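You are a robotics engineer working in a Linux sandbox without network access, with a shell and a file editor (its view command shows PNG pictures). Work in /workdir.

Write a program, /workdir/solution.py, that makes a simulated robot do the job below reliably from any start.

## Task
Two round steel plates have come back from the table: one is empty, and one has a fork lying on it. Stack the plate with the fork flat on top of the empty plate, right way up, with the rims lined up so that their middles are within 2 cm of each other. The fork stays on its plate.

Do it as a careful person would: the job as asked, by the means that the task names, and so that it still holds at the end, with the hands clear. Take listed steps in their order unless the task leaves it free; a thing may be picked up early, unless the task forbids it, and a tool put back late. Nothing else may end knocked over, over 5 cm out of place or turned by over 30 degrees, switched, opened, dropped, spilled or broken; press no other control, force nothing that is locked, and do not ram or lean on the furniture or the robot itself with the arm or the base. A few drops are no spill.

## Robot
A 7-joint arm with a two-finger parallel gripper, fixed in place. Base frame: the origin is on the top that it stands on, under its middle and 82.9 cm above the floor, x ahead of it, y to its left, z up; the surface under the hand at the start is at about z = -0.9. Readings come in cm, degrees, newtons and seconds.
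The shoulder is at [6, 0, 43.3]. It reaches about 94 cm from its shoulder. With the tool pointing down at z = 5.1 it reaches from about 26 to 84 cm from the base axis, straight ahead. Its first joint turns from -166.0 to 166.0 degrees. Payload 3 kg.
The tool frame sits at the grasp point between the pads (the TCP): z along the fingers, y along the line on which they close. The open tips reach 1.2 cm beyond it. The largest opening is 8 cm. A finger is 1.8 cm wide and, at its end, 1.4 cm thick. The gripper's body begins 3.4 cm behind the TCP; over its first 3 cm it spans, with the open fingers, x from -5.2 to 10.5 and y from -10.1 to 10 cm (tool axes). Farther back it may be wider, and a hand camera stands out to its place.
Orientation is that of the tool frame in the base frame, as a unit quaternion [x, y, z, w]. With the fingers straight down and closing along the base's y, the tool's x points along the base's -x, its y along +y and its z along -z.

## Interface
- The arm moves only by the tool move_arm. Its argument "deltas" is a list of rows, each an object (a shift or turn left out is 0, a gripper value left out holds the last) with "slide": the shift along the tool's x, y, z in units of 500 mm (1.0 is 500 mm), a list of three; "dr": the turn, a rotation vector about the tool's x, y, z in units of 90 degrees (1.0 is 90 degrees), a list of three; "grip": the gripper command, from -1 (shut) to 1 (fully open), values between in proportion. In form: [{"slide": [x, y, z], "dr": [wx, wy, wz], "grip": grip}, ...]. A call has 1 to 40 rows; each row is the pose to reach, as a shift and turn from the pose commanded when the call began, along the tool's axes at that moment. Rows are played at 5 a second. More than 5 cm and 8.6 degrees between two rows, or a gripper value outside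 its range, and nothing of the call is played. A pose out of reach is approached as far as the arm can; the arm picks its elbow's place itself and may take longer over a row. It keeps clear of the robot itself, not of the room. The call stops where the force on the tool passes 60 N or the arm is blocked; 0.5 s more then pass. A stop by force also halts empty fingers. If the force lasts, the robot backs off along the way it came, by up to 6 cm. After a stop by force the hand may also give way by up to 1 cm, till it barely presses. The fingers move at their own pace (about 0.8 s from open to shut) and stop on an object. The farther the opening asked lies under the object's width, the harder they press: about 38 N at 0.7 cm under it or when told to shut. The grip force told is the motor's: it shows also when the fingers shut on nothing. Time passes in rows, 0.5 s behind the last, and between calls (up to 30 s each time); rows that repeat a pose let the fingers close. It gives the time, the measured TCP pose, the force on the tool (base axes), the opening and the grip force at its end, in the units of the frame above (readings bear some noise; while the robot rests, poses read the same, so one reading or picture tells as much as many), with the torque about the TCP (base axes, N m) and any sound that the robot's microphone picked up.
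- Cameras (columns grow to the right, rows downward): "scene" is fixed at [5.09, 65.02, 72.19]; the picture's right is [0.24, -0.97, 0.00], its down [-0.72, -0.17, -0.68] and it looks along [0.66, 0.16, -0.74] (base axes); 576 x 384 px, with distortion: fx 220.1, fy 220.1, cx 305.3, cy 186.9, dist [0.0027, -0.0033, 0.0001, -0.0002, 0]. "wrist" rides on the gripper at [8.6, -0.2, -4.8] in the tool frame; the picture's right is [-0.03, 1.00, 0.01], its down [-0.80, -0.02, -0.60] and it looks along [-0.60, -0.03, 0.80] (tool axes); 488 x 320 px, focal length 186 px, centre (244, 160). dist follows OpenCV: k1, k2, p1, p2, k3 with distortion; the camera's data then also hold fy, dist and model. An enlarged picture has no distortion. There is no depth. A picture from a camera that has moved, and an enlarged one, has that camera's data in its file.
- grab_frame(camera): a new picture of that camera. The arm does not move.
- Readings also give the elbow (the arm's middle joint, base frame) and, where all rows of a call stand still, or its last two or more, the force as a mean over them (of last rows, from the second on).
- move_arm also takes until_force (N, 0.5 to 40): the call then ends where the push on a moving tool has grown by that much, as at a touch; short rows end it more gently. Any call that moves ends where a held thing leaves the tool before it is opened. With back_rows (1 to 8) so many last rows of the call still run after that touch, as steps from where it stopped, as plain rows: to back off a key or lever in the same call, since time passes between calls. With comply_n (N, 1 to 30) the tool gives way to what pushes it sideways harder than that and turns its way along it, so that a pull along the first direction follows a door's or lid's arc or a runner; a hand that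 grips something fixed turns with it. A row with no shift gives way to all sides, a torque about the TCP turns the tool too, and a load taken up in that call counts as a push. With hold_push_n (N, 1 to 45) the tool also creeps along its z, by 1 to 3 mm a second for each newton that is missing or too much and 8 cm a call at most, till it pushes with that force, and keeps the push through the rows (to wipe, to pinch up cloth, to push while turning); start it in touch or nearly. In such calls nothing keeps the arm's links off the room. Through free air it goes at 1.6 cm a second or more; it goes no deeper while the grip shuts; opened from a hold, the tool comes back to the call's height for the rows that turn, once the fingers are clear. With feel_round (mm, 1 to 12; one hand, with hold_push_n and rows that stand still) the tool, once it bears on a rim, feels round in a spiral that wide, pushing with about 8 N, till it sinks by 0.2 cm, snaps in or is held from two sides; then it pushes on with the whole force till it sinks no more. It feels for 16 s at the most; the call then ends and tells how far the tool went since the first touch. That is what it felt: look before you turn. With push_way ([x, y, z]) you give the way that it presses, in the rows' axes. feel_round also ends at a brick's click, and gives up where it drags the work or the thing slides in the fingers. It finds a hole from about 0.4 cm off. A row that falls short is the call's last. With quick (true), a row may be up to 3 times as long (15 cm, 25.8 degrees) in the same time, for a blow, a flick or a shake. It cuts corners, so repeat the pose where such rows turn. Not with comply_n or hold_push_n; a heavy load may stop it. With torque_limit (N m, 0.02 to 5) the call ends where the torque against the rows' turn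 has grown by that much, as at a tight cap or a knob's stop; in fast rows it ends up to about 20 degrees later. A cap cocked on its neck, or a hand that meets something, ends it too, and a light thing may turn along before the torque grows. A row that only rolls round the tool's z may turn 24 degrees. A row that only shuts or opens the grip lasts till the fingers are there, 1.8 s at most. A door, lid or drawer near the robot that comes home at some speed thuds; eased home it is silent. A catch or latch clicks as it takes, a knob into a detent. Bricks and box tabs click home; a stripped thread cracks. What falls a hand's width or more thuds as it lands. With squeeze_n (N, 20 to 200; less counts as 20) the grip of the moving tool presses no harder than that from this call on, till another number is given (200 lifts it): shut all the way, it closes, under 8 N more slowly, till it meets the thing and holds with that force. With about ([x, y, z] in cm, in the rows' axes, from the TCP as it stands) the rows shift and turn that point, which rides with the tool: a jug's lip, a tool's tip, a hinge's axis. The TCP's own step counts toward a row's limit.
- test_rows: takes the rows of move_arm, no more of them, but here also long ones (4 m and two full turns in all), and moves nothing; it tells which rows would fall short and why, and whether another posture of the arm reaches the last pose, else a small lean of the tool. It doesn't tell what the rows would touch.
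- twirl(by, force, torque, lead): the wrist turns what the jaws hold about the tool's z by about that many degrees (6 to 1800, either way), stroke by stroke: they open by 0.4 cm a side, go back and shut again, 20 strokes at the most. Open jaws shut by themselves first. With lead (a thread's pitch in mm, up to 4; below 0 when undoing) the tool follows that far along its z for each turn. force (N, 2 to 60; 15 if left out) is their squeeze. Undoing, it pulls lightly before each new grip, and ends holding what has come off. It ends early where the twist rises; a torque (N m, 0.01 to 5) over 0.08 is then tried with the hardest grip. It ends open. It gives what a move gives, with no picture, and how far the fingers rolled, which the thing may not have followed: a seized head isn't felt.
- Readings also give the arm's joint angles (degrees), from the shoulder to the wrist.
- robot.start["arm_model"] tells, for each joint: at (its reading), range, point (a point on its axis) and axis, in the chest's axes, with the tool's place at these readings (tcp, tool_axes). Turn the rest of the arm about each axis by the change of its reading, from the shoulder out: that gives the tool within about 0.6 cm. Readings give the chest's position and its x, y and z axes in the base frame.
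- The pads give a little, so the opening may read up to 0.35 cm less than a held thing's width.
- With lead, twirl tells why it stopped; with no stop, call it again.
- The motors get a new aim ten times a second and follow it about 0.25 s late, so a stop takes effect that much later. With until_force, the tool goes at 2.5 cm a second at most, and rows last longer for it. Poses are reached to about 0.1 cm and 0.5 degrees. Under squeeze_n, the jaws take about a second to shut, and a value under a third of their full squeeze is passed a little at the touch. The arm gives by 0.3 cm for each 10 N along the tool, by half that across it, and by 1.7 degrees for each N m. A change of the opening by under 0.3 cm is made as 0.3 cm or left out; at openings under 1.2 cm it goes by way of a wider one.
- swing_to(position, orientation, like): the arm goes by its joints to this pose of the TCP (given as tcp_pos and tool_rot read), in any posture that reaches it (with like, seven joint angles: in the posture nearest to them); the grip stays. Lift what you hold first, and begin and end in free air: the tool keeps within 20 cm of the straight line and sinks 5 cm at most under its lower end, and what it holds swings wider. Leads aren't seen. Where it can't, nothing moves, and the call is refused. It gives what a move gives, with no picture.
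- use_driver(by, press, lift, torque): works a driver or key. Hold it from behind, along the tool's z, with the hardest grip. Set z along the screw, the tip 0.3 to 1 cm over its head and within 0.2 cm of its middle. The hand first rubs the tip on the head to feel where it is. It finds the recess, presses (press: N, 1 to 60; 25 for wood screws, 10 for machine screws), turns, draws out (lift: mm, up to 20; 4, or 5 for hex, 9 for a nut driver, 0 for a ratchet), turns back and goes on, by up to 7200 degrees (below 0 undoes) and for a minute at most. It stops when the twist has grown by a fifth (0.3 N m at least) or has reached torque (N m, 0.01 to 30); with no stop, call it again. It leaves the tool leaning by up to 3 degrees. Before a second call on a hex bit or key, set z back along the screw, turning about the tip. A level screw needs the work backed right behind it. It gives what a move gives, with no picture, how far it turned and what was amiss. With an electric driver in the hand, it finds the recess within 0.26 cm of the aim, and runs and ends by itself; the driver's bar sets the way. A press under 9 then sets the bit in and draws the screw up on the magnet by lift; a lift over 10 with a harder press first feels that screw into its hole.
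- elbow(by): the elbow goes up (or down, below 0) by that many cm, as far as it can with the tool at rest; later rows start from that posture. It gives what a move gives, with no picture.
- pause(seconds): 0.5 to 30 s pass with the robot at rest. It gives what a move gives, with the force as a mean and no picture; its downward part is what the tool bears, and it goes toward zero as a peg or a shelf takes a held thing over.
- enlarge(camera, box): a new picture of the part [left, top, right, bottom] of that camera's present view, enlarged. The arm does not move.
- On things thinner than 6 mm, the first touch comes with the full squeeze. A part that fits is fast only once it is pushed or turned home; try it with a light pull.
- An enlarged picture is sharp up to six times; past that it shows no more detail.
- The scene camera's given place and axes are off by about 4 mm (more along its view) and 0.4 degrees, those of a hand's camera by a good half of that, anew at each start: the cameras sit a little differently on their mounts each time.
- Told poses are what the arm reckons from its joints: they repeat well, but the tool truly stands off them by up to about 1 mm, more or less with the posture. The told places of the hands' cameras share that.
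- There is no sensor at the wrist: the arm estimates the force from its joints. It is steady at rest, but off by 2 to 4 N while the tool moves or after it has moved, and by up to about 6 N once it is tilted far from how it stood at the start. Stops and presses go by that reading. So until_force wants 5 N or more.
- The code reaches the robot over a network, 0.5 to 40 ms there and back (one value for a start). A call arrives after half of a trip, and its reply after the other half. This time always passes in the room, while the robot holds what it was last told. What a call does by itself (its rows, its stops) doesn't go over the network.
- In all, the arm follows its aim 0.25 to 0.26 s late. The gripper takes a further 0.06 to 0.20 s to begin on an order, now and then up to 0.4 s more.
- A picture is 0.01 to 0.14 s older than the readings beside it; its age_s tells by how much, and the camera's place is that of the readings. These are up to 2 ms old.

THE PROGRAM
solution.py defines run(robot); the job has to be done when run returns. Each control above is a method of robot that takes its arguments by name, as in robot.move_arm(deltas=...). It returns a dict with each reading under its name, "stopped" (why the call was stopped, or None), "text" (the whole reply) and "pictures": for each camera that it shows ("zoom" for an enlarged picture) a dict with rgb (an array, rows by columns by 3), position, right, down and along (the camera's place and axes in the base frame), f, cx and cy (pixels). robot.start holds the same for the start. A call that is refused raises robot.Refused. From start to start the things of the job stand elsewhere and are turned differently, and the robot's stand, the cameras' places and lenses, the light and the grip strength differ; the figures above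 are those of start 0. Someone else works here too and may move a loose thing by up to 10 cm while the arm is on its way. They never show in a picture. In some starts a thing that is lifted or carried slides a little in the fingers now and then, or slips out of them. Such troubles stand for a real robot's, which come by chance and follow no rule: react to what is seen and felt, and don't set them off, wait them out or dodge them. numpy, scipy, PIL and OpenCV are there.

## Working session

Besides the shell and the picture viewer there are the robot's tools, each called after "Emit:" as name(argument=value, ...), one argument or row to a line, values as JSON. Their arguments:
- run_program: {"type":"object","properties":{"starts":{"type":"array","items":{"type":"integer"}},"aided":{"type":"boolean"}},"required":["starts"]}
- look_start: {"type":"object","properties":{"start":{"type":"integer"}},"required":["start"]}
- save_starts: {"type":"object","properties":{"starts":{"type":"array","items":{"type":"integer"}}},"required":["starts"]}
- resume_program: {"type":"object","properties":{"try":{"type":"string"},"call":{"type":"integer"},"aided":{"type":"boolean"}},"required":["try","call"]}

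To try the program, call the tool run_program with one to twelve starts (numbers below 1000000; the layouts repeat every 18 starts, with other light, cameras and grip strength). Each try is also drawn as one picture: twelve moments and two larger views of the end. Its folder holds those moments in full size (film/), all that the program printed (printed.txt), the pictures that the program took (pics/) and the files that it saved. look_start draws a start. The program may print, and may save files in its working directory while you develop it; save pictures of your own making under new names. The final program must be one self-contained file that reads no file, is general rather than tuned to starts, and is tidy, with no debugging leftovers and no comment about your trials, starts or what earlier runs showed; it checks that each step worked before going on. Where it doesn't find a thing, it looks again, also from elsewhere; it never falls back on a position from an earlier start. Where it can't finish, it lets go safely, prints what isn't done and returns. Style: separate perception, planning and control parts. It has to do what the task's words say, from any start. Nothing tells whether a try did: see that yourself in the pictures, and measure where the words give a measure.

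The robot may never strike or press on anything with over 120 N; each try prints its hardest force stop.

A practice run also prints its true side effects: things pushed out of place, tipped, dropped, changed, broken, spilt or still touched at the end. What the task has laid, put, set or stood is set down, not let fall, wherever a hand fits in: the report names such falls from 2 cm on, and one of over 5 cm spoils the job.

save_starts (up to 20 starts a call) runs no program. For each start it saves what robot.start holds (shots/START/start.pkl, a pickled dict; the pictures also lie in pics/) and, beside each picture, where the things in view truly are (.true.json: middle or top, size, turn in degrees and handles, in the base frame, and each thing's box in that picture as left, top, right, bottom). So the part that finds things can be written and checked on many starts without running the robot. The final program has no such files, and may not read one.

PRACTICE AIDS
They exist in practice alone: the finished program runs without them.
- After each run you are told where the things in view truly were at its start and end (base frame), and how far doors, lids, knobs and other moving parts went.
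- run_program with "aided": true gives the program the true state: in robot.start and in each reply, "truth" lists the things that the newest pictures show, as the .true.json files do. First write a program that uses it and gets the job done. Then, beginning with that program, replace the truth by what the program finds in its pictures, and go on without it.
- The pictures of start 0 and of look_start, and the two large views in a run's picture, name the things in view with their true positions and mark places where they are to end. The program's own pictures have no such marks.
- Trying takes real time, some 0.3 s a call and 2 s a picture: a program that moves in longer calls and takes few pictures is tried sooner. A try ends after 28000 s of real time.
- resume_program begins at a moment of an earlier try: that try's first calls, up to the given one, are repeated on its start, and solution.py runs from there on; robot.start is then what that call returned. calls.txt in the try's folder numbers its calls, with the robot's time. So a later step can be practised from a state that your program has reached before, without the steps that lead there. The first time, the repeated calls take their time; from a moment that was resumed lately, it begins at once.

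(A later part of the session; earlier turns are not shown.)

```bash
cd /workdir && wc -l dev/core.py && sed -n 1,420p dev/core.py
```

```text
1341 dev/core.py
"""Stack the steel plate that carries a fork on the empty one.

The plates are found as circles in space whose outlines match the edges in
several pictures; the things around them come from stereo with the hand camera.
The hand pinches the plate's wall, carries it low and level round the clutter,
lines the two rims up by sight, seats the plate by touch and checks the result.

Lengths are in cm and angles in degrees, in the base frame unless said otherwise.
"""
import copy
from collections import namedtuple
from contextlib import suppress
from itertools import product

import cv2
import numpy as np
from scipy import ndimage
from scipy.spatial.transform import Rotation

# The things of the job. The radius and the rim's height only seed the search.
PLATE_RADIUS = 12.5
PLATE_HEIGHT = 2.45
FOOT_INSET = 0.8            # the wall's foot lies this far inside the rim
FLOOR_DEPTH = 2.0           # the floor's edge shows this far under the rim
FLOOR_INSET = 1.1           # and this far inside it
BEAD = 0.08                 # half the thickness of the rim's edge
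RIM_Z = 2.0
FORK_LENGTH = 19.0
FORK_DEPTH = 1.6            # the finger tips go this far under the rim to take the fork's neck
FORK_OPENING = 3.2

# The grip on the wall.
LEAN = 20.0                 # the tool leans out this far to lie along the wall
PINCH_INSET = 0.25          # the wall's middle lies this far inside the rim
FULL_DEPTH = 0.74           # of the TCP under the rim: the outer finger, nearly shut, meets the counter
LEAST_DEPTH = -0.85
TIP = 1.2                   # the fingers reach this far beyond the TCP
OPENING = 2.2
NARROW_OPENING = 1.25
RELEASE_OPENING = 1.7
WALL_IN_GRIP = (0.1, 0.9)   # openings that mean a wall is between the pads
MOST_SAG = 6.5              # a plate that has turned farther in the fingers goes on turning
TOUCH = 6.0                 # N

# Heights of the carried plate over where a plate stands on the counter.
LOW_LIFT = 1.9
PASS_LIFT = 4.3
HOVER_LIFT = 3.5
SLIDE_LIFT = 2.8
SEAT_LIFT = 1.7

# Steps into the lower plate: shift toward the hand, height over the seat, dip of the far edge.
FAR_EDGE_FIRST = ((0.7, 1.7, 3.0), (0.7, 0.8, 3.0), (0.0, 0.55, 3.0), (-0.1, 0.35, 1.0), (0.0, 0.2, 0.0), (0.0, -0.05, 0.0))
OVER_NEAR_RIM = ((0.7, 0.6, 0.0), (0.4, 0.3, 0.0), (0.2, 0.0, 0.0))

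# What counts as done.
FLAT_WITHIN = 3.0
CENTRED_WITHIN = 1.2
FORK_WITHIN = 3.2
ATTEMPTS = 12

# The robot: its mounting slab (lower and upper corner) and its hand (tool frame).
MOUNT = np.array([[-21.0, -15.0, 5.5], [15.5, 22.5, 10.5]])
CAMERA_ON_TOOL = np.array([8.6, 0.0, -4.8])
BODY_POINTS = np.array(
    [(x, y, -3.4) for x in (-5.2, -1.8, 1.8, 5.2) for y in np.linspace(-10.2, 10.2, 7)]
    + [(x, y, -3.4) for x in (8.0, 11.0) for y in (-2.2, 2.2)]
    + list(product((-7.0, 7.0), (-7.0, 7.0), (-15.0, -24.0))))
HAND_POINTS = np.vstack([BODY_POINTS, (0.0, 2.6, TIP), (0.0, 3.5, -1.0)])
MIDDLE_ROLL = 135.0         # of the tool's y from the arm's bearing, halfway between the wrist's stops
MOST_ROLL = 160.0
TRAVEL_Z = 30.0

UP = np.array([0.0, 0.0, 1.0])


class Setback(Exception):
    """A step did not work; the job goes on from a new look."""


class Sag(Setback):
    """The fingers still hold the plate's wall, but cannot keep the plate level."""


# ---------------------------------------------------------------- geometry

def unit(vectors):
    vectors = np.asarray(vectors, float)
    return vectors / np.maximum(np.linalg.norm(vectors, axis=-1, keepdims=True), 1e-9)


def heading(azimuth):
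    angle = np.radians(azimuth)
    return np.stack([np.cos(angle), np.sin(angle), np.zeros_like(angle)], axis=-1)


def azimuth_of(vector):
    return float(np.degrees(np.arctan2(vector[1], vector[0])))


def wrapped(angle):
    return (angle + 180) % 360 - 180


def level_distance(a, b):
    return np.linalg.norm((np.asarray(a) - np.asarray(b))[..., :2], axis=-1)


def turn_about(axis, degrees):
    return Rotation.from_rotvec(unit(axis) * degrees, degrees=True)


def tip_corners(opening):
    return np.array([(x * 0.9, y * (opening / 2 + 1.4), TIP) for x in (-1, 1) for y in (-1, 1)])


class Pose:
    """Place and orientation of the tool."""

    def __init__(self, position, rotation):
        self.position = np.asarray(position, float)
        self.rotation = rotation

    def to_base(self, points):
        return self.rotation.apply(points) + self.position

    def to_tool(self, points):
        return self.rotation.inv().apply(np.asarray(points) - self.position)

    def shifted(self, shift):
        return Pose(self.position + shift, self.rotation)

    def swung(self, angle):
        return Pose(self.position, turn_about(UP, angle) * self.rotation)

    def backed(self, distance):
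        return Pose(self.to_base([0.0, 0.0, -distance]), self.rotation)

    def turn_to(self, other):
        return (self.rotation.inv() * other.rotation).as_rotvec(degrees=True)

    def toward(self, other, part):
        turn = Rotation.from_rotvec(self.turn_to(other) * part, degrees=True)
        return Pose(self.position + (other.position - self.position) * part, self.rotation * turn)


class Rim:
    """A circle in space, or many at once: x, y, z, the normal's two slopes, the radius."""

    def __init__(self, numbers):
        self.numbers = np.array(numbers, float)
        self.centre = self.numbers[..., :3]
        self.radius = self.numbers[..., 5]
        slopes = self.numbers[..., 3:5]
        self.normal = unit(np.concatenate([slopes, np.ones_like(slopes[..., :1])], axis=-1))

    @classmethod
    def of(cls, centre, normal=UP, radius=PLATE_RADIUS):
        centre, normal = np.broadcast_arrays(np.asarray(centre, float), normal)
        radii = np.full(centre.shape[:-1] + (1,), radius)
        return cls(np.concatenate([centre, normal[..., :2] / normal[..., 2:], radii], axis=-1))

    @property
    def tilt(self):
        return np.degrees(np.arccos(self.normal[..., 2]))

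    def points(self, angles=np.linspace(0, 2 * np.pi, 120, endpoint=False)):
        first = unit(np.cross([0.0, 1.0, 0.0], self.normal))[..., None, :]
        second = np.cross(self.normal[..., None, :], first)
        ring = first * np.cos(angles)[:, None] + second * np.sin(angles)[:, None]
        return self.centre[..., None, :] + self.radius[..., None, None] * ring

    def shifted(self, shift):
        return Rim.of(self.centre + shift, self.normal, self.radius)

    def lowered(self, depth, inset):
        return Rim.of(self.centre - depth * self.normal, self.normal, self.radius - inset)

    def foot(self):
        """The circle on which the plate's wall stands."""
        return self.lowered(PLATE_HEIGHT, FOOT_INSET)

    def floor(self):
        """The edge of the plate's floor, as seen from inside."""
        return self.lowered(FLOOR_DEPTH, FLOOR_INSET)


# -------------------------------------------------------------- perception

EDGE = 0.02     # least change of relative brightness per pixel at an edge
FIXED = 0.002   # a spread that holds a figure as it is
BLOOM = 0.75    # pixels by which a bright outline looks too wide
DICE = np.random.default_rng(0)

Fit = namedtuple("Fit", "rim score seen")
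Fork = namedtuple("Fork", "score middle azimuth")
Plate = namedtuple("Plate", "rim fork")


def sample(image, pixels, mode=cv2.INTER_LINEAR):
    grid = np.clip(pixels, -9, 9999).astype(np.float32).reshape(-1, pixels.shape[-2], 2)
    return cv2.remap(image, grid, None, mode).reshape(pixels.shape[:-1] + image.shape[2:])


class View:
    """A picture with its camera, its edges and the part of it that nothing hides."""

    def __init__(self, picture):
        self.position = np.asarray(picture["position"], float)
        self.axes = np.array([picture[name] for name in ("right", "down", "along")], float)
        self.focal = np.array([picture["f"], picture.get("fy", picture["f"])], float)
        self.middle = np.array([picture["cx"], picture["cy"]], float) - 0.5
        self.grey = np.asarray(picture["rgb"], np.float32).mean(axis=2)
        if picture.get("dist") is not None:
            lens = np.vstack([np.c_[np.diag(self.focal), self.middle], UP])
            self.grey = cv2.undistort(self.grey, lens, np.asarray(picture["dist"], float))
        smooth = cv2.GaussianBlur(self.grey, (0, 0), 0.8)
        slope = np.dstack([cv2.Scharr(smooth, -1, 1, 0), cv2.Scharr(smooth, -1, 0, 1)]) / 32
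        self.slope = slope / (cv2.GaussianBlur(self.grey, (0, 0), 6.0) + 25)[..., None]
        self.usable = np.zeros(self.grey.shape, np.uint8)
        self.usable[2:-2, 2:-2] = 1

    def project(self, points):
        local = (np.asarray(points) - self.position) @ self.axes.T
        return local[..., :2] / np.maximum(local[..., 2:], 0.3) * self.focal + self.middle

    def on_plane(self, pixels, z):
        rays = (pixels - self.middle) / self.focal @ self.axes[:2] + self.axes[2]
        reach = (z - self.position[2]) / np.minimum(rays[..., 2], -1e-3)
        return self.position + rays * reach[..., None]

    def sees(self, pixels):
        return sample(self.usable, pixels, cv2.INTER_NEAREST) > 0

    def without(self, bodies, margin=0):
        """This view less the pixels that the convex bodies (sets of points) cover."""
        hidden = np.zeros_like(self.usable)
        for points in bodies:
            cv2.fillPoly(hidden, [cv2.convexHull(np.round(self.project(points)).astype(np.int32))], 1)
        view = copy.copy(self)
        view.usable = self.usable * (1 - cv2.dilate(hidden, np.ones((2 * margin + 1,) * 2)))
        return view

    def without_plate(self, rim, margin=3):
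        return self.without([np.vstack([rim.points(), rim.foot().points()])], margin)

    def without_hand(self, pose, opening):
        outline = ((1.15, -0.3, 1.45), (1.15, 1.5, 1.45), (1.4, -0.3, -3.4), (1.4, 3.0, -3.4))
        fingers = [[(x * width, side * (opening / 2 + y), z) for x in (-1, 1) for width, y, z in outline]
                   for side in (-1, 1)]
        palm = [(x, y, z) for x in (-2, 2.5) for y in (-10, 10) for z in (-3.5, -6)]
        return self.without([pose.to_base(body) for body in fingers + [palm]])


def rim_outline(view, rim, angles):
    """Pixels on the outer contour of a rim, and the contour's outward normals."""
    points = rim.points(angles)
    along = rim.points(angles + 0.01) - points
    points = points + BEAD * unit(np.cross(points - view.position, along))
    pixels = view.project(points)
    tangents = unit(view.project(points + along) - pixels)
    normals = np.stack([-tangents[..., 1], tangents[..., 0]], axis=-1)
    return pixels + BLOOM * normals, normals


def spread_angles(view, rim, count):
    """Angles round a rim, denser where it is near the camera."""
    angles = np.linspace(0, 2 * np.pi, 361)
    rays = unit(rim.points(angles) - view.position)
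    length = np.r_[0, np.cumsum(np.linalg.norm(np.diff(rays, axis=0), axis=1) ** 0.6)]
    return np.interp(np.linspace(0, length[-1], count, endpoint=False), length, angles)


def trace_edge(view, pixels, normals, window):
    """How far along each normal the picture turns darker, and how clearly (0 to 1)."""
    steps = np.arange(-window - 1, window + 1.01, 0.5)
    lines = pixels[:, None] + normals[:, None] * steps[:, None]
    slope = sample(view.slope, lines, cv2.INTER_CUBIC)
    fall = -(slope * normals[:, None]).sum(axis=-1)
    before, here, after = fall[:, :-2], fall[:, 1:-1], fall[:, 2:]
    peak = (here > before) & (here >= after) & (here > EDGE) & view.sees(lines)[:, 1:-1]
    peak &= here > 0.85 * np.linalg.norm(slope[:, 1:-1], axis=-1)
    merit = np.where(peak, here * np.exp(-0.7 * (steps[1:-1] / window) ** 2), 0)
    best = np.arange(len(pixels)), merit.argmax(axis=1)
    bend = np.minimum(before[best] - 2 * here[best] + after[best], -1e-6)
    shift = steps[best[1] + 1] + 0.25 * (before[best] - after[best]) / bend
    return shift * peak[best], np.minimum(here[best] / (3 * EDGE), 1) * peak[best]


def judge_rim(views, rim):
    """The share of the rim's visible outline that lies on edges, and the share that is visible."""
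    hits, seen = [], []
    for view in views:
        pixels, normals = rim_outline(view, rim, spread_angles(view, rim, 160))
        shift, clarity = trace_edge(view, pixels, normals, 2)
        seen.append(view.sees(pixels))
        hits.append(clarity * np.exp(-0.5 * (shift / 0.8) ** 2) * seen[-1])
    return Fit(rim, np.sum(hits) / max(np.sum(seen), 1), np.mean(seen))


def fit_rim(views, rim, prior, windows=(6, 3, 2, 1.5)):
    """Pull a rim onto the edges near it; prior gives further misfits for rims."""
    nudges = np.vstack([np.zeros(6), np.eye(6) * 1e-4])
    angles = [spread_angles(view, rim, 160) for view in views]
    for window in windows:
        edges = []
        for view, angle in zip(views, angles):
            pixels, normals = rim_outline(view, rim, angle)
            shift, clarity = trace_edge(view, pixels, normals, window)
            edges.append((pixels + normals * shift[:, None], normals, clarity))
        for scale in (window, window / 2, window / 3):
            nudged = Rim(rim.numbers + nudges)
            misfits = [prior(nudged)]
            for view, angle, (edge, normals, clarity) in zip(views, angles, edges):
                miss = ((rim_outline(view, nudged, angle)[0] - edge) * normals).sum(axis=-1)
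                misfits.append(miss * np.sqrt(clarity) / (1 + (miss[0] / scale) ** 2))
            misfits = np.hstack(misfits)
            step = np.linalg.lstsq((misfits[1:] - misfits[0]).T / 1e-4, misfits[0], rcond=None)[0]
            rim = Rim(rim.numbers - step)
    return judge_rim(views, rim)


def near(rim, place, height, tilt, radius):
    """A prior that keeps a rim near this one, within about the given spreads."""
    spread = np.array([place, place, height, np.radians(tilt), np.radians(tilt), radius])
    return lambda rims: (rims.numbers - rim.numbers) / spread


def rough_scores(view, rims):
    """How well each of many rims runs along edges, forgiving a few pixels."""
    size = np.linalg.norm(view.slope, axis=2)
    gain = view.usable / np.maximum(size, 3 * EDGE)
    layers = []
    for way in heading(np.arange(12) * 30.0)[:, :2].astype(np.float32):
        fall = np.maximum(-view.slope @ way - 0.8 * size, 0) * gain
        layers.append(cv2.GaussianBlur(cv2.dilate(fall, np.ones((3, 3))), (0, 0), 2.0) * view.usable)
    pixels, normals = rim_outline(view, rims, spread_angles(view, Rim(rims.numbers.mean(axis=0)), 90))
    ways = np.round(np.arctan2(normals[..., 1], normals[..., 0]) * 6 / np.pi).astype(int) % 12
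    pixels = np.clip(np.round(pixels), 0, np.array(view.grey.shape[::-1]) - 1).astype(int)
    return np.array(layers)[ways, pixels[..., 1], pixels[..., 0]].mean(axis=-1)


def likely_fits(views, guesses, prior):
    """The fits that grow from the most promising of many guesses."""
    scores = sum(rough_scores(view, guesses) for view in views)
    return [fit_rim(views, Rim(guesses.numbers[k]), prior) for k in np.argsort(-scores)[:10]]


def fits_near(views, rim, place, height, tilt, radius):
    """Likely fits within about the given spreads of this rim."""
    spread = np.array([place, place, height, np.radians(tilt), np.radians(tilt), radius])
    scatter = DICE.normal(size=(2000, 6)) * np.linspace(0, 1.3, 2000)[:, None] ** 0.5
    return likely_fits(views, Rim(rim.numbers + scatter * spread), near(rim, place, height, tilt, radius))


def search_near(views, rim, *spreads):
    return max(fits_near(views, rim, *spreads), key=lambda fit: fit.score * fit.seen)


def spot_rims(view, z=RIM_Z):
    """Level, bright, plate-sized circles in one picture, the clearest first."""
    slope = (view.slope * 1000).astype(np.int16)
    edges = cv2.Canny(slope[..., 0].copy(), slope[..., 1].copy(), 30, 70, L2gradient=True)
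    rows, columns = np.nonzero(edges * view.usable)
    pixels = np.c_[columns, rows].astype(float)
    points = view.on_plane(pixels, z)
    ahead = view.on_plane(pixels + unit(view.slope[rows, columns])[:, ::-1] * [0.1, -0.1], z)
    middles = points + PLATE_RADIUS * np.cross(unit(ahead - points), UP)
    bins = np.arange(-120.5, 121)
    votes = np.histogram2d(middles[:, 0], middles[:, 1], [bins, bins],
                           weights=np.linalg.norm(points - view.position, axis=1))[0]
    votes = ndimage.gaussian_filter(votes, 1.0) - ndimage.gaussian_filter(votes, 3.0)
    peaks = np.argwhere((votes == ndimage.maximum_filter(votes, 5)) & (votes > 0))
    guesses = [Rim.of([*(bins[peak] + 0.5), z]) for peak in peaks[np.argsort(-votes[tuple(peaks.T)])[:10]]]
    fits = [fit_rim([view], guess, near(guess, 2, 0.5, 0.6, 0.1)) for guess in guesses]
    return sorted((fit for fit in fits if fit.seen > 0.3), key=lambda fit: -fit.score)


def agreed_places(views):
    """Places where two viewpoints agree on a plate, and those that one alone suggests."""
    sightings = [(view, fit.rim.centre) for view in reversed(views)
                 for fit in spot_rims(view) if fit.score > 0.65]
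    agreed, suggested = [], []
    for view, place in sightings:
        backed = any(level_distance(place, other) < 3 and np.linalg.norm(view.position - witness.position) > 10
                     for witness, other in sightings)
        places = agreed if backed else suggested
        if all(level_distance(place, known) > PLATE_RADIUS for known in places):
            places.append(place)
    return agreed, suggested


def plate_likeness(views, fit):
    """A rim's score, raised where a floor shows under it; this tells a rim from the floor's own edge."""
    floor = fit.rim.floor()
    return fit.score + 0.7 * fit_rim(views, floor, near(floor, 0.02, 0.1, 0.1, 0.1), windows=(2, 1.5)).score


def could_be_plate(fit):
    rim = fit.rim
    return (fit.score > 0.5 and fit.seen > 0.25 and abs(rim.radius / PLATE_RADIUS - 1) < 0.13 and rim.tilt < 18
            and -3 < rim.centre[2] - RIM_Z < 6 and np.linalg.norm(rim.centre) < 110)


def search_plate(views, rim, place, height, tilt, radius):
    """The most plate-like rim within about the given spreads of this one, sought by itself and by its floor."""
    fits = fits_near(views, rim, place, height, tilt, radius)
    floors = fits + fits_near(views, rim.floor(), place, height, tilt, max(radius, 0.1))
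    for floor in sorted(floors, key=lambda fit: -fit.score)[:5]:
        outer = floor.rim.lowered(-FLOOR_DEPTH, -FLOOR_INSET)
        outer = Rim.of(outer.centre, outer.normal, np.clip(outer.radius, rim.radius - 5 * radius, rim.radius + 5 * radius))
        fits.append(fit_rim(views, outer, near(outer, 0.05, 0.2, 0.2, radius), windows=(2, 2, 1.5)))
    return max(fits, key=lambda fit: plate_likeness(views, fit) * np.sqrt(fit.seen))


def measure_plates(views, expected, radius_spread):
    """Up to two plates in these views, with what shows of a fork on each."""
    seeds = list(expected)
    for view in views:
        for fit in spot_rims(view)[:3]:
```

```bash
cd /workdir && sed -n 420,900p dev/core.py
```

```text
        for fit in spot_rims(view)[:3]:
            if fit.score > 0.35 and all(level_distance(fit.rim.centre, seed.centre) > 1.5 for seed in seeds):
                seeds.append(Rim.of(fit.rim.centre, UP, expected[0].radius))
    fits = [search_plate(views, seed, 0.8, 0.8, 5, radius_spread) for seed in seeds]
    fits = [search_plate(views, fit.rim, 0.4, 0.5, 2, radius_spread) for fit in fits]
    rims, rest = [], views
    while len(rims) < 2:
        good = [fit for fit in fits if could_be_plate(fit) and plate_likeness(rest, fit) > 0.8]
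        if not good:
            break
        rims.append(max(good, key=lambda fit: plate_likeness(rest, fit) * np.sqrt(fit.seen)).rim)
        rest = [view.without_plate(rims[-1]) for view in rest]
        fits = [fit_rim(rest, fit.rim, near(fit.rim, 1, 1, 4, radius_spread), windows=(3, 2, 1.5)) for fit in fits
                if level_distance(fit.rim.centre, rims[-1].centre) > 3]
    plates = []
    for rim in sorted(rims, key=lambda rim: -rim.centre[2]):
        plates.append(Plate(rim, find_fork(views, rim)))
        views = [view.without_plate(rim) for view in views]
    return plates


def find_fork(views, rim):
    """The fork-long streak of fine detail on a plate that stays put between views."""
    cell, half = 0.2, 60
    x, y = np.meshgrid(*[np.arange(-half, half + 1) * cell] * 2)
    slopes = rim.numbers[3:5]
    floor = rim.centre + np.dstack([x, y, -0.6 * FLOOR_DEPTH - x * slopes[0] - y * slopes[1]])
    layers = []
    for view in views:
        pixels = view.project(floor)
        patch = cv2.GaussianBlur(np.log(sample(view.grey, pixels) + 20), (0, 0), 0.8)
        brush = cv2.getStructuringElement(cv2.MORPH_ELLIPSE, (9, 9))
        detail = cv2.morphologyEx(patch, cv2.MORPH_CLOSE, brush) - cv2.morphologyEx(patch, cv2.MORPH_OPEN, brush)
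        inside = level_distance(view.on_plane(pixels, rim.centre[2]), rim.centre) < rim.radius - 1.5
        inside &= level_distance(view.on_plane(pixels, rim.foot().centre[2]), rim.centre) < rim.radius - 2.2
        layers.append(cv2.dilate(np.minimum(detail / 0.15, 1) * inside * view.sees(pixels), np.ones((3, 3))))
    detail = np.median(layers, axis=0).astype(np.float32)
    forks = []
    for azimuth in range(0, 180, 3):
        turned = cv2.warpAffine(detail, cv2.getRotationMatrix2D((half, half), azimuth, 1), detail.shape)
        streaks = cv2.blur(turned, (int(FORK_LENGTH / cell) | 1, 3), borderType=cv2.BORDER_CONSTANT)
        streaks = streaks - np.maximum(np.roll(streaks, 11, axis=0), np.roll(streaks, -11, axis=0))
        across, along = (np.array(np.unravel_index(streaks.argmax(), streaks.shape)) - half) * cell
        forks.append(Fork(streaks.max(), rim.centre + heading(azimuth) * along + heading(azimuth + 90) * across, azimuth))
    return max(forks, key=lambda fork: fork.score)


def shows_fork(plate):
    return plate.fork.score > 0.25


def fork_way_back(plate, first, plate_turn):
    """The shift and the turn that put the fork as it lay at first, on a plate that has since been turned."""
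    home = plate.rim.centre + turn_about(UP, plate_turn).apply(first.fork.middle - first.rim.centre)
    return home - plate.fork.middle, wrapped(2 * (first.fork.azimuth + plate_turn - plate.fork.azimuth)) / 2


def measure_held(view, pose, expected):
    """The rim of the plate in the fingers, which may have turned or slid from where it is expected."""
    count = 6000
    scatter = DICE.normal(size=(count, 6)) * np.linspace(0, 1.3, count)[:, None]
    turns = Rotation.from_rotvec(scatter[:, :3] * [5, 5, 9], degrees=True)
    pinch = pose.to_base(scatter[:, 3:] * [0, 0.2, 0.4])
    guesses = Rim.of(pinch + turns.apply(expected.centre - pose.position), turns.apply(expected.normal), expected.radius)

    def pinch_on(rims):
        offset = pose.position - rims.centre
        height = (offset * rims.normal).sum(axis=-1)
        across = np.linalg.norm(offset - height[..., None] * rims.normal, axis=-1) - np.tan(np.radians(LEAN)) * height
        return np.stack([rims.radius, across, height], axis=-1)

    def between_pads(rims):
        return (pinch_on(rims) - pinch_on(expected)) / [FIXED, 0.3, 0.3]

    fits = [fit_rim([view], expected, between_pads, windows=(2, 1.5))]
    for most in (count // 4, count):
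        fits += likely_fits([view], Rim(guesses.numbers[:most]), between_pads)
    return max(fits, key=lambda fit: fit.score - 0.01 * np.sum(between_pads(fit.rim) ** 2))


def measure_lower(views, upper, expected, place):
    """The rim of the plate that shows from under the upper one."""
    return search_near([view.without_plate(upper, 2) for view in views], expected, place, 0.02, FIXED, FIXED)


def has_moved(view, rim):
    """Whether this picture shows the plate clearly elsewhere than it was."""
    fits = [fit for fit in spot_rims(view, rim.centre[2]) if level_distance(fit.rim.centre, rim.centre) < 14]
    return bool(fits) and fits[0].score > 0.55 and level_distance(fits[0].rim.centre, rim.centre) > 3


def sweep_heights(view, others):
    """The height of what each pixel shows, from matching patches in other views; NaN where unsure."""
    def average(image):
        return cv2.blur(image, (7, 7))

    size = view.grey.shape[::-1]
    corners = np.float32([[0.3, 0.1], [0.7, 0.1], [0.7, 0.5], [0.3, 0.5]]) * np.float32(size)
    levels = view.position[2] - 1 / np.linspace(1 / 400, 1 / 15, 110)
    own = cv2.GaussianBlur(np.sqrt(view.grey), (0, 0), 0.7)
    mean = average(own)
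    variance = average(own * own) - mean * mean
    match = np.zeros((len(levels),) + own.shape, np.float32)
    for other in others:
        image = cv2.GaussianBlur(np.sqrt(other.grey), (0, 0), 0.7)
        for k, z in enumerate(levels):
            warp = cv2.getPerspectiveTransform(np.float32(other.project(view.on_plane(corners, z))), corners)
            moved = cv2.warpPerspective(image, warp, size)
            seen = cv2.warpPerspective(other.usable, warp, size, flags=cv2.INTER_NEAREST)
            moved_mean = average(moved)
            shared = average(own * moved) - mean * moved_mean
            alike = 2 * shared / (variance + average(moved * moved) - moved_mean ** 2 + 0.02)
            match[k] += np.where(seen, alike, 0.5) / len(others)
    best, top = match.argmax(axis=0), match.max(axis=0)
    rival = np.where(abs(np.arange(len(levels))[:, None, None] - best) > 4, match, -1).max(axis=0)
    return np.where((top > 0.6) & (top - rival > 0.1) & (view.usable > 0), levels[best], np.nan)


def map_surroundings(views, place, rims, counter_z):
    """Points on the bare counter round a place, and on the edges of the things there other than the plates."""
    heights = [sweep_heights(view, [other for other in views if other is not view]) for view in views]
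    counter, things = [], []
    for view, height in zip(views, heights):
        for rim in rims:
            view = view.without_plate(rim)
        rows, columns = np.nonzero((height > counter_z - 1) & (view.usable > 0))
        points = view.on_plane(np.c_[columns, rows], height[rows, columns])
        votes = sum(abs(ndimage.map_coordinates(other_height, other.project(points).T[::-1], order=0, cval=np.nan)
                        - points[:, 2]) < 0.8 for other, other_height in zip(views, heights))
        slope = (view.slope * 1000).astype(np.int16)
        edges = cv2.Canny(slope[..., 0].copy(), slope[..., 1].copy(), 50, 90, L2gradient=True)[rows, columns] > 0
        sure = (votes >= 2) & (level_distance(points, place) < 42)
        counter.append(points[sure & (points[:, 2] < counter_z + 0.8)])
        things.append(points[sure & (points[:, 2] > counter_z + 1.7) & edges])
    return without_strays(np.vstack(counter), 40), without_strays(np.vstack(things), 8)


def without_strays(points, least):
    """The points that have at least so many points within a cm or two."""
    points = points[np.abs(points).max(axis=1, initial=0) < 130]
    if not len(points):
        return points
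    cells = tuple(np.round(points - points.min(axis=0)).astype(int).T)
    counts = np.zeros(np.max(cells, axis=1) + 1, np.float32)
    np.add.at(counts, cells, 1)
    return points[27 * ndimage.uniform_filter(counts, 3, mode="constant")[cells] > least - 0.5]


# ---------------------------------------------------------------- planning

ForkSlide = namedtuple("ForkSlide", "begin end pinch")


class Space:
    """How far places are from the things on the counter, and from the counter's edge."""

    def __init__(self, counter, things, rims, counter_z):
        centres = np.array([rim.centre for rim in rims])
        self.origin = np.r_[centres[:, :2].min(axis=0) - 45, counter_z]
        shape = np.r_[np.ptp(centres[:, :2], axis=0) + 90, 36].astype(int)
        for rim in rims:
            own = (level_distance(things, rim.centre) < rim.radius + 1.8) & (things[:, 2] < rim.centre[2] + 0.9)
            things = things[~own]
        cells = np.round(things - self.origin).astype(int)
        cells = cells[((cells[:, :2] >= 0) & (cells[:, :2] < shape[:2])).all(axis=1)]
        tops = np.full(shape[:2], -1)
        np.maximum.at(tops, (cells[:, 0], cells[:, 1]), cells[:, 2])
        tops[tops > 12] = shape[2]      # the tops of tall things are not seen well
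        grid = np.moveaxis(np.indices(shape), 0, -1) + self.origin
        solid = (np.arange(shape[2]) <= tops[..., None]) | ((grid >= MOUNT[0]) & (grid <= MOUNT[1])).all(axis=-1)
        self.distances = ndimage.distance_transform_edt(~solid)
        borne = np.vstack([counter] + [Rim.of(rim.centre, UP, rim.radius / 2).points() for rim in rims])
        top = np.zeros(shape[:2], np.uint8)
        cv2.fillPoly(top, [cv2.convexHull(np.round(borne - self.origin)[:, [1, 0]].astype(np.int32, order="C"))], 1)
        self.insets = ndimage.distance_transform_edt(top) - ndimage.distance_transform_edt(1 - top)

    def clearance(self, points):
        return ndimage.map_coordinates(self.distances, np.moveaxis(points - self.origin, -1, 0), order=1, mode="nearest")

    def inset(self, points):
        return ndimage.map_coordinates(self.insets, np.moveaxis(points - self.origin, -1, 0)[:2], order=1, mode="nearest")


class Reach:
    """How far the arm has to stretch for a pose."""

    def __init__(self, start):
        model = start["arm_model"]
        shoulder, elbow, wrist, flange = np.array(model["point"])[[1, 3, 5, 6]]
        axis = unit(model["axis"][6])
        self.shoulder = np.array(start["chest position"]) + shoulder @ np.array(start["chest axes"])
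        self.longest = np.linalg.norm(elbow - shoulder) + np.linalg.norm(wrist - elbow)
        self.hand_length = abs((np.array(model["tcp"]) - wrist) @ axis)
        self.wrist_offset = np.linalg.norm(np.cross(flange - wrist, axis))

    def bearing(self, point):
        return azimuth_of(point - self.shoulder)

    def facing(self, pose):
        """The azimuth of the tool's y, counted within the range that the wrist can roll through."""
        middle = self.bearing(pose.position) + MIDDLE_ROLL
        return middle + wrapped(azimuth_of(pose.rotation.apply([0, 1, 0])) - middle)

    def strain(self, pose):
        """Zero in the middle of the range, growing steeply toward a straight or a folded arm."""
        x, y, z = pose.to_tool(self.shoulder)
        stretch = np.hypot(np.hypot(x, y) - self.wrist_offset, z + self.hand_length)
        return shortfall(self.longest - stretch, 5) * 12 + shortfall(stretch - 22, 16) * 12


def shortfall(values, wanted):
    """Zero for values that are large enough, one for zero, and more below it."""
    return np.maximum(1 - np.asarray(values) / wanted, 0) ** 2


class Hold:
    """How the plate sits in the hand."""

    def __init__(self, pose, rim):
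        self.radius = rim.radius
        self.centre = pose.to_tool(rim.centre)
        self.normal = pose.rotation.inv().apply(rim.normal)
        self.sag = np.degrees(np.arctan2(-self.normal[1], -self.normal[2])) - LEAN
        levelled = turn_about(np.cross(rim.normal, UP), rim.tilt) * pose.rotation
        self.level_rotation = turn_about(UP, -azimuth_of(-levelled.apply(self.centre))) * levelled

    @classmethod
    def by_wall(cls, radius, depth=FULL_DEPTH):
        """The hold in which the pads lie flat on the wall."""
        rim = Rim.of(np.zeros(3), UP, radius)
        return cls(pinch_pose(rim, 0.0, depth), rim)

    def without_sag(self):
        """The hold once the plate's far edge is borne."""
        pose = self.pose(np.zeros(3), 0.0)
        return Hold(Pose(pose.position, pose.rotation * turn_about([-1, 0, 0], self.sag)), self.rim(pose))

    def rim(self, pose):
        return Rim.of(pose.to_base(self.centre), pose.rotation.apply(self.normal), self.radius)

    def pose(self, centre, side, dip=0.0):
        """The pose for the rim's middle here, the hand at azimuth side, the far edge down by dip."""
        rotation = turn_about(UP, side) * turn_about([0, -1, 0], dip) * self.level_rotation
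        return Pose(centre - rotation.apply(self.centre), rotation)


def look_pose(reach, bearing, out, aside, pitch):
    """The hand camera high over the counter, its axis about pitch ahead of straight down."""
    rotation = turn_about(UP, bearing) * turn_about([0, 1, 0], 213 - pitch)
    camera = np.r_[reach.shoulder[:2], 38] + heading(bearing) * out + heading(bearing + 90) * aside
    return Pose(camera - rotation.apply(CAMERA_ON_TOOL), rotation)


def survey_poses(reach, place):
    """Three poses from which the hand camera sees a plate and what is round it."""
    distance = level_distance(place, reach.shoulder)
    out = np.clip(distance - 16, 32, 58)
    pitch = np.degrees(np.arctan2(distance - out, 36)) + 8
    return [look_pose(reach, reach.bearing(place), out + ahead, aside, pitch)
            for ahead, aside in ((-3, -4), (3, 0), (-3, 5))]


def overhead_way(reach, begin, end):
    """Poses that lead up, round the shoulder above everything on the counter, and to the end."""
    first, last = (pose.shifted(UP * max(TRAVEL_Z - pose.position[2], 0)) for pose in (begin, end))
    nearest = min(level_distance(pose.position, reach.shoulder) for pose in (first, last))
    swing = reach.facing(last) - reach.facing(first)
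    way = []
    for part in np.linspace(0, 1, 9):
        pose = first.toward(last.swung(-swing), part).swung(swing * part)
        too_near = max(nearest - level_distance(pose.position, reach.shoulder), 0)
        way.append(pose.shifted(heading(reach.bearing(pose.position)) * too_near))
    return way + [end]


def pinch_pose(rim, side, depth=0.0):
    """The fingers astride the wall at this azimuth, the hand's body clear of the counter."""
    outward = unit(heading(side) - (heading(side) @ rim.normal) * rim.normal)
    lean = np.radians(min(LEAN, LEAN + 3 + np.degrees(np.arcsin(outward[2]))))
    z = -rim.normal * np.cos(lean) - outward * np.sin(lean)
    y = outward * np.cos(lean) - rim.normal * np.sin(lean)
    position = rim.centre + outward * (rim.radius - PINCH_INSET) + z * depth
    return Pose(position, Rotation.from_matrix(np.c_[np.cross(y, z), y, z]))


def pinch_depth(rim, side, other):
    """How deep the fingers can go at this azimuth before they meet the other plate or the counter."""
    pose = pinch_pose(rim, side)
    x, y, z = pose.to_tool(other.points()).T
    under = (abs(x) < 1.5) & (y > -0.4) & (y < NARROW_OPENING / 2 + 2)
    depth = min(FULL_DEPTH, z[under].min(initial=np.inf) - TIP)
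    if lies_on(rim, other):
        depth = min(depth, pose.to_base(tip_corners(NARROW_OPENING))[:, 2].min() - other.foot().centre[2])
    return depth


def open_sides(reach, place):
    """Azimuths round a plate at which the wrist is well away from its stops."""
    return reach.bearing(place) + MIDDLE_ROLL + np.arange(-135.0, 136.0, 5.0)


def side_cost(space, reach, pose):
    """How cramped or strained the hand is at a pose and on the way down to it."""
    points = pose.to_base(HAND_POINTS) + np.arange(0, TRAVEL_Z, 3)[:, None, None] * UP
    return 20 * shortfall(space.clearance(points).min(), 5) + reach.strain(pose)


def plan_sides(space, reach, plate, target, last_facing):
    """Pairs of azimuths at which to take the plate and to set it down, the best first.

    Pads that face the way they faced before turn the plate least as they close.
    """
    picks, puts = open_sides(reach, plate.rim.centre), open_sides(reach, target.centre)
    seated = Rim.of(target.centre + SEAT_LIFT * UP, UP, plate.rim.radius)
    put_costs = np.array([side_cost(space, reach, pinch_pose(seated, side)) for side in puts])
    fork = plate.fork.middle + np.linspace(-0.55, 0.55, 23)[:, None] * FORK_LENGTH * heading(plate.fork.azimuth)
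    options = []
    for side in picks:
        depth = pinch_depth(plate.rim, side, target)
        pose = pinch_pose(plate.rim, side, depth)
        from_fork = level_distance(fork, pose.to_base([0, -1.8, TIP])).min()
        cost = side_cost(space, reach, pose) + 15 * shortfall(from_fork - 2, 4) + 8 * (FULL_DEPTH - depth)
        if last_facing is not None:
            cost += min(abs(wrapped(side - last_facing)) / 8, 1.5)
        totals = put_costs + ((puts - side) / 45) ** 2
        if depth >= LEAST_DEPTH and max(cost, put_costs[totals.argmin()]) < 15:
            options.append((cost + totals.min(), side, puts[totals.argmin()]))
    return [(pick, put) for _, pick, put in sorted(options)]


def carry_height(centres, target, lift):
    """The carried rim's height: low over the counter, clear of the other plate when near it."""
    gap = level_distance(centres, target.centre) - 2 * target.radius
    return target.centre[2] + np.interp(gap, [3, 8], [max(lift, PASS_LIFT), lift])


def plan_route(space, hold, start, target, sides):
    """Stations (rim's middle, hand's azimuth) of a smooth way to above the target.

    The way stays over the counter and goes round things rather than over them,
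    so that a plate that slips has little way to fall.
    """
    span = level_distance(start, target.centre)
    pulls = np.vstack([heading(np.arange(0, 360, 30.0) + azimuth_of(target.centre - start)) * span * size
                       for size in (0.25, 0.5)])
    t = np.linspace(0, 1, 21)[:, None]
    routes = ((1 - t) ** 3 * start + 3 * t * (1 - t) ** 2 * (start + pulls[:, None, None])
              + 3 * t ** 2 * (1 - t) * (target.centre + pulls[None, :, None]) + t ** 3 * target.centre)
    routes = routes.reshape(-1, len(t), 3)
    steps = np.diff(routes[..., :2], axis=1)
    way_costs = (0.05 * np.linalg.norm(steps, axis=2).sum(axis=1) + 0.3 * (np.diff(steps, axis=1) ** 2).sum(axis=(1, 2))
                 + 10 * shortfall(space.inset(routes), 9).sum(axis=1))
    rim = Rim.of(np.zeros(3), UP, hold.radius)
    foot = rim.foot().points()[::4]
    plate = np.vstack([rim.points()[::4], foot, foot[::2] * [0.65, 0.65, 1], foot[::5] * [0.3, 0.3, 1]])
    options = []
    for lift in (LOW_LIFT, PASS_LIFT, 7.0, 12.0):
        routes[..., 2] = np.maximum(carry_height(routes, target, lift), start[2])
        plate_gaps = space.clearance(routes[:, :, None] + plate).min(axis=2)
        for pace in (1.0, 0.6, 1.8):
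            azimuths = sides[0] + (sides[1] - sides[0]) * t[:, 0] ** pace
            hands = np.array([hold.pose(np.zeros(3), side).to_base(HAND_POINTS) for side in azimuths])
            hand_gaps = space.clearance(routes[:, :, None] + hands).min(axis=2)
            costs = way_costs + 4 * (shortfall(plate_gaps, 4) + shortfall(hand_gaps, 4)).sum(axis=1)
            gaps = np.minimum(plate_gaps, hand_gaps)
            costs[gaps.min(axis=1) < min(1.2, gaps[0, 0] - 0.3, gaps[0, -1] - 0.3)] = np.inf
            if np.isfinite(costs.min()):
                options.append((costs.min() + 0.2 * abs(pace - 1), routes[costs.argmin()].copy(), azimuths))
        if options:
            _, centres, azimuths = min(options, key=lambda option: option[0])
            return list(zip(centres, azimuths))
    raise Setback("there is no clear way to the empty plate")


def resting_pose(hold, pose, target):
    """The pose below this one at which the held plate's near edge is borne."""
    centre = hold.rim(pose).centre
    lift = np.interp(level_distance(centre, target.centre), [0.5, 1.5, target.radius - 1, target.radius + 1],
                     [SEAT_LIFT, PLATE_HEIGHT, PLATE_HEIGHT, -0.2])
    return hold.without_sag().pose(np.r_[centre[:2], target.centre[2] + lift], azimuth_of(pose.position - centre))


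def rim_at_rest(held, target):
    """About where a plate comes to lie that is let go here."""
    overlaps = level_distance(held.centre, target.centre) < 2 * target.radius
    return Rim.of(np.r_[held.centre[:2], target.centre[2] + SEAT_LIFT * overlaps], UP, held.radius)


def seating_poses(hold, target, side, steps):
    return [hold.pose(target.centre + heading(side) * back + UP * (SEAT_LIFT + height), side, dip)
            for back, height, dip in steps]


def fork_pose(rim, place, side, tip, roll):
    """The open finger tips just over the plate's floor at this place, closing along the azimuth side."""
    rotation = Rotation.from_euler("ZYX", [side - 90, 180 + tip, roll], degrees=True)
    rim_z = rim.centre[2] - (place - rim.centre)[:2] @ rim.numbers[3:5]
    lowest = rotation.apply(tip_corners(FORK_OPENING))[:, 2].min()
    return Pose(np.r_[(place - rotation.apply([0, 0, TIP]))[:2], rim_z - FORK_DEPTH - lowest], rotation)


def plan_fork_slides(space, reach, plate, shift, turn):
    """Ways to shift and turn the fork, the best first: pinched at its neck, or pushed by both open fingers.

    Where the arm cannot do better, the fingers meet the fork askew and leave it a little turned.
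    """
    rim, fork = plate
    middle = reach.bearing(rim.centre) + MIDDLE_ROLL
    across = middle + wrapped(fork.azimuth + 90 - middle)
    behind = -np.sign(shift @ heading(across)) * heading(across)

    def best_pose(place, side, most_skew, tip, roll):
        choices = [(np.inf, None)]
        for skew in np.linspace(-most_skew, most_skew, 5):
            pose = fork_pose(rim, place, side + skew, tip, roll)
            clear_of_rim = ((pose.to_base(BODY_POINTS) - rim.centre) @ rim.normal).min() > 0.4
            if clear_of_rim and abs(side + skew - middle) < MOST_ROLL:
                choices.append((side_cost(space, reach, pose) + 4 * (skew / most_skew) ** 2, pose))
        return min(choices, key=lambda choice: choice[0])

    options = []
    for quarter, tip in product(range(-3, 4), range(-28, 29, 4)):
        side, pinch = across + 90 * quarter, quarter % 2 == 0
        first_gap, last_gap, most_skew, rolls = (0, 0, 30, range(-12, 13, 4)) if pinch else (3.2, 1.5, 8, [0])
        for roll in rolls:
            first_cost, first = best_pose(fork.middle + first_gap * behind, side, most_skew, tip, roll)
            last_cost, last = best_pose(fork.middle + shift + last_gap * behind, side + turn, 10, tip, roll)
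            if max(first_cost, last_cost) < 14:
                cost = first_cost + last_cost + (tip / 12) ** 2 + (roll / 5) ** 2 + (0 if pinch else 5)
                options.append((cost, ForkSlide(first, last, pinch)))
    return [slide for _, slide in sorted(options, key=lambda option: option[0])]


def lies_on(upper, lower):
    return upper.centre[2] - lower.centre[2] > 0.5 and level_distance(upper.centre, lower.centre) < 2 * lower.radius


def is_borne(held, pose, lower):
    """Whether the held plate's middle or its far edge is well over the lower plate."""
    return level_distance([held.centre, 2 * held.centre - pose.position], lower.centre).min() < lower.radius - 3


def covers(upper, lower):
    return level_distance(upper.centre, lower.centre) < 2


def is_stacked(upper, lower):
    return (lies_on(upper, lower) and upper.centre[2] - lower.centre[2] < PLATE_HEIGHT + 0.5
            and upper.tilt < FLAT_WITHIN and level_distance(upper.centre, lower.centre) < CENTRED_WITHIN)


# ----------------------------------------------------------------- control

class Arm:
    """The robot's moves and cameras, in poses of the base frame."""

    def __init__(self, robot):
        self.robot = robot
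        self.state = robot.start
        self.camera_error = 0.0     # how far along the fingers the hand camera sits from its told place

    @property
    def pose(self):
        return Pose(self.state["tcp_pos"], Rotation.from_quat(self.state["tool_rot"]))

    @property
    def grips_wall(self):
        return WALL_IN_GRIP[0] < self.state["opening"] < WALL_IN_GRIP[1]

    def look(self, camera="wrist"):
        view = View(self.robot.grab_frame(camera=camera)["pictures"][camera])
        if camera != "wrist":
            return view
        view.position = view.position + self.pose.rotation.apply([0, 0, self.camera_error])
        return view.without_hand(self.pose, self.state["opening"])

    def rows(self, poses):
        here = self.pose
        return [{"slide": (here.to_tool(pose.position) / 50).tolist(), "dr": (here.turn_to(pose) / 90).tolist()}
                for pose in poses]
```

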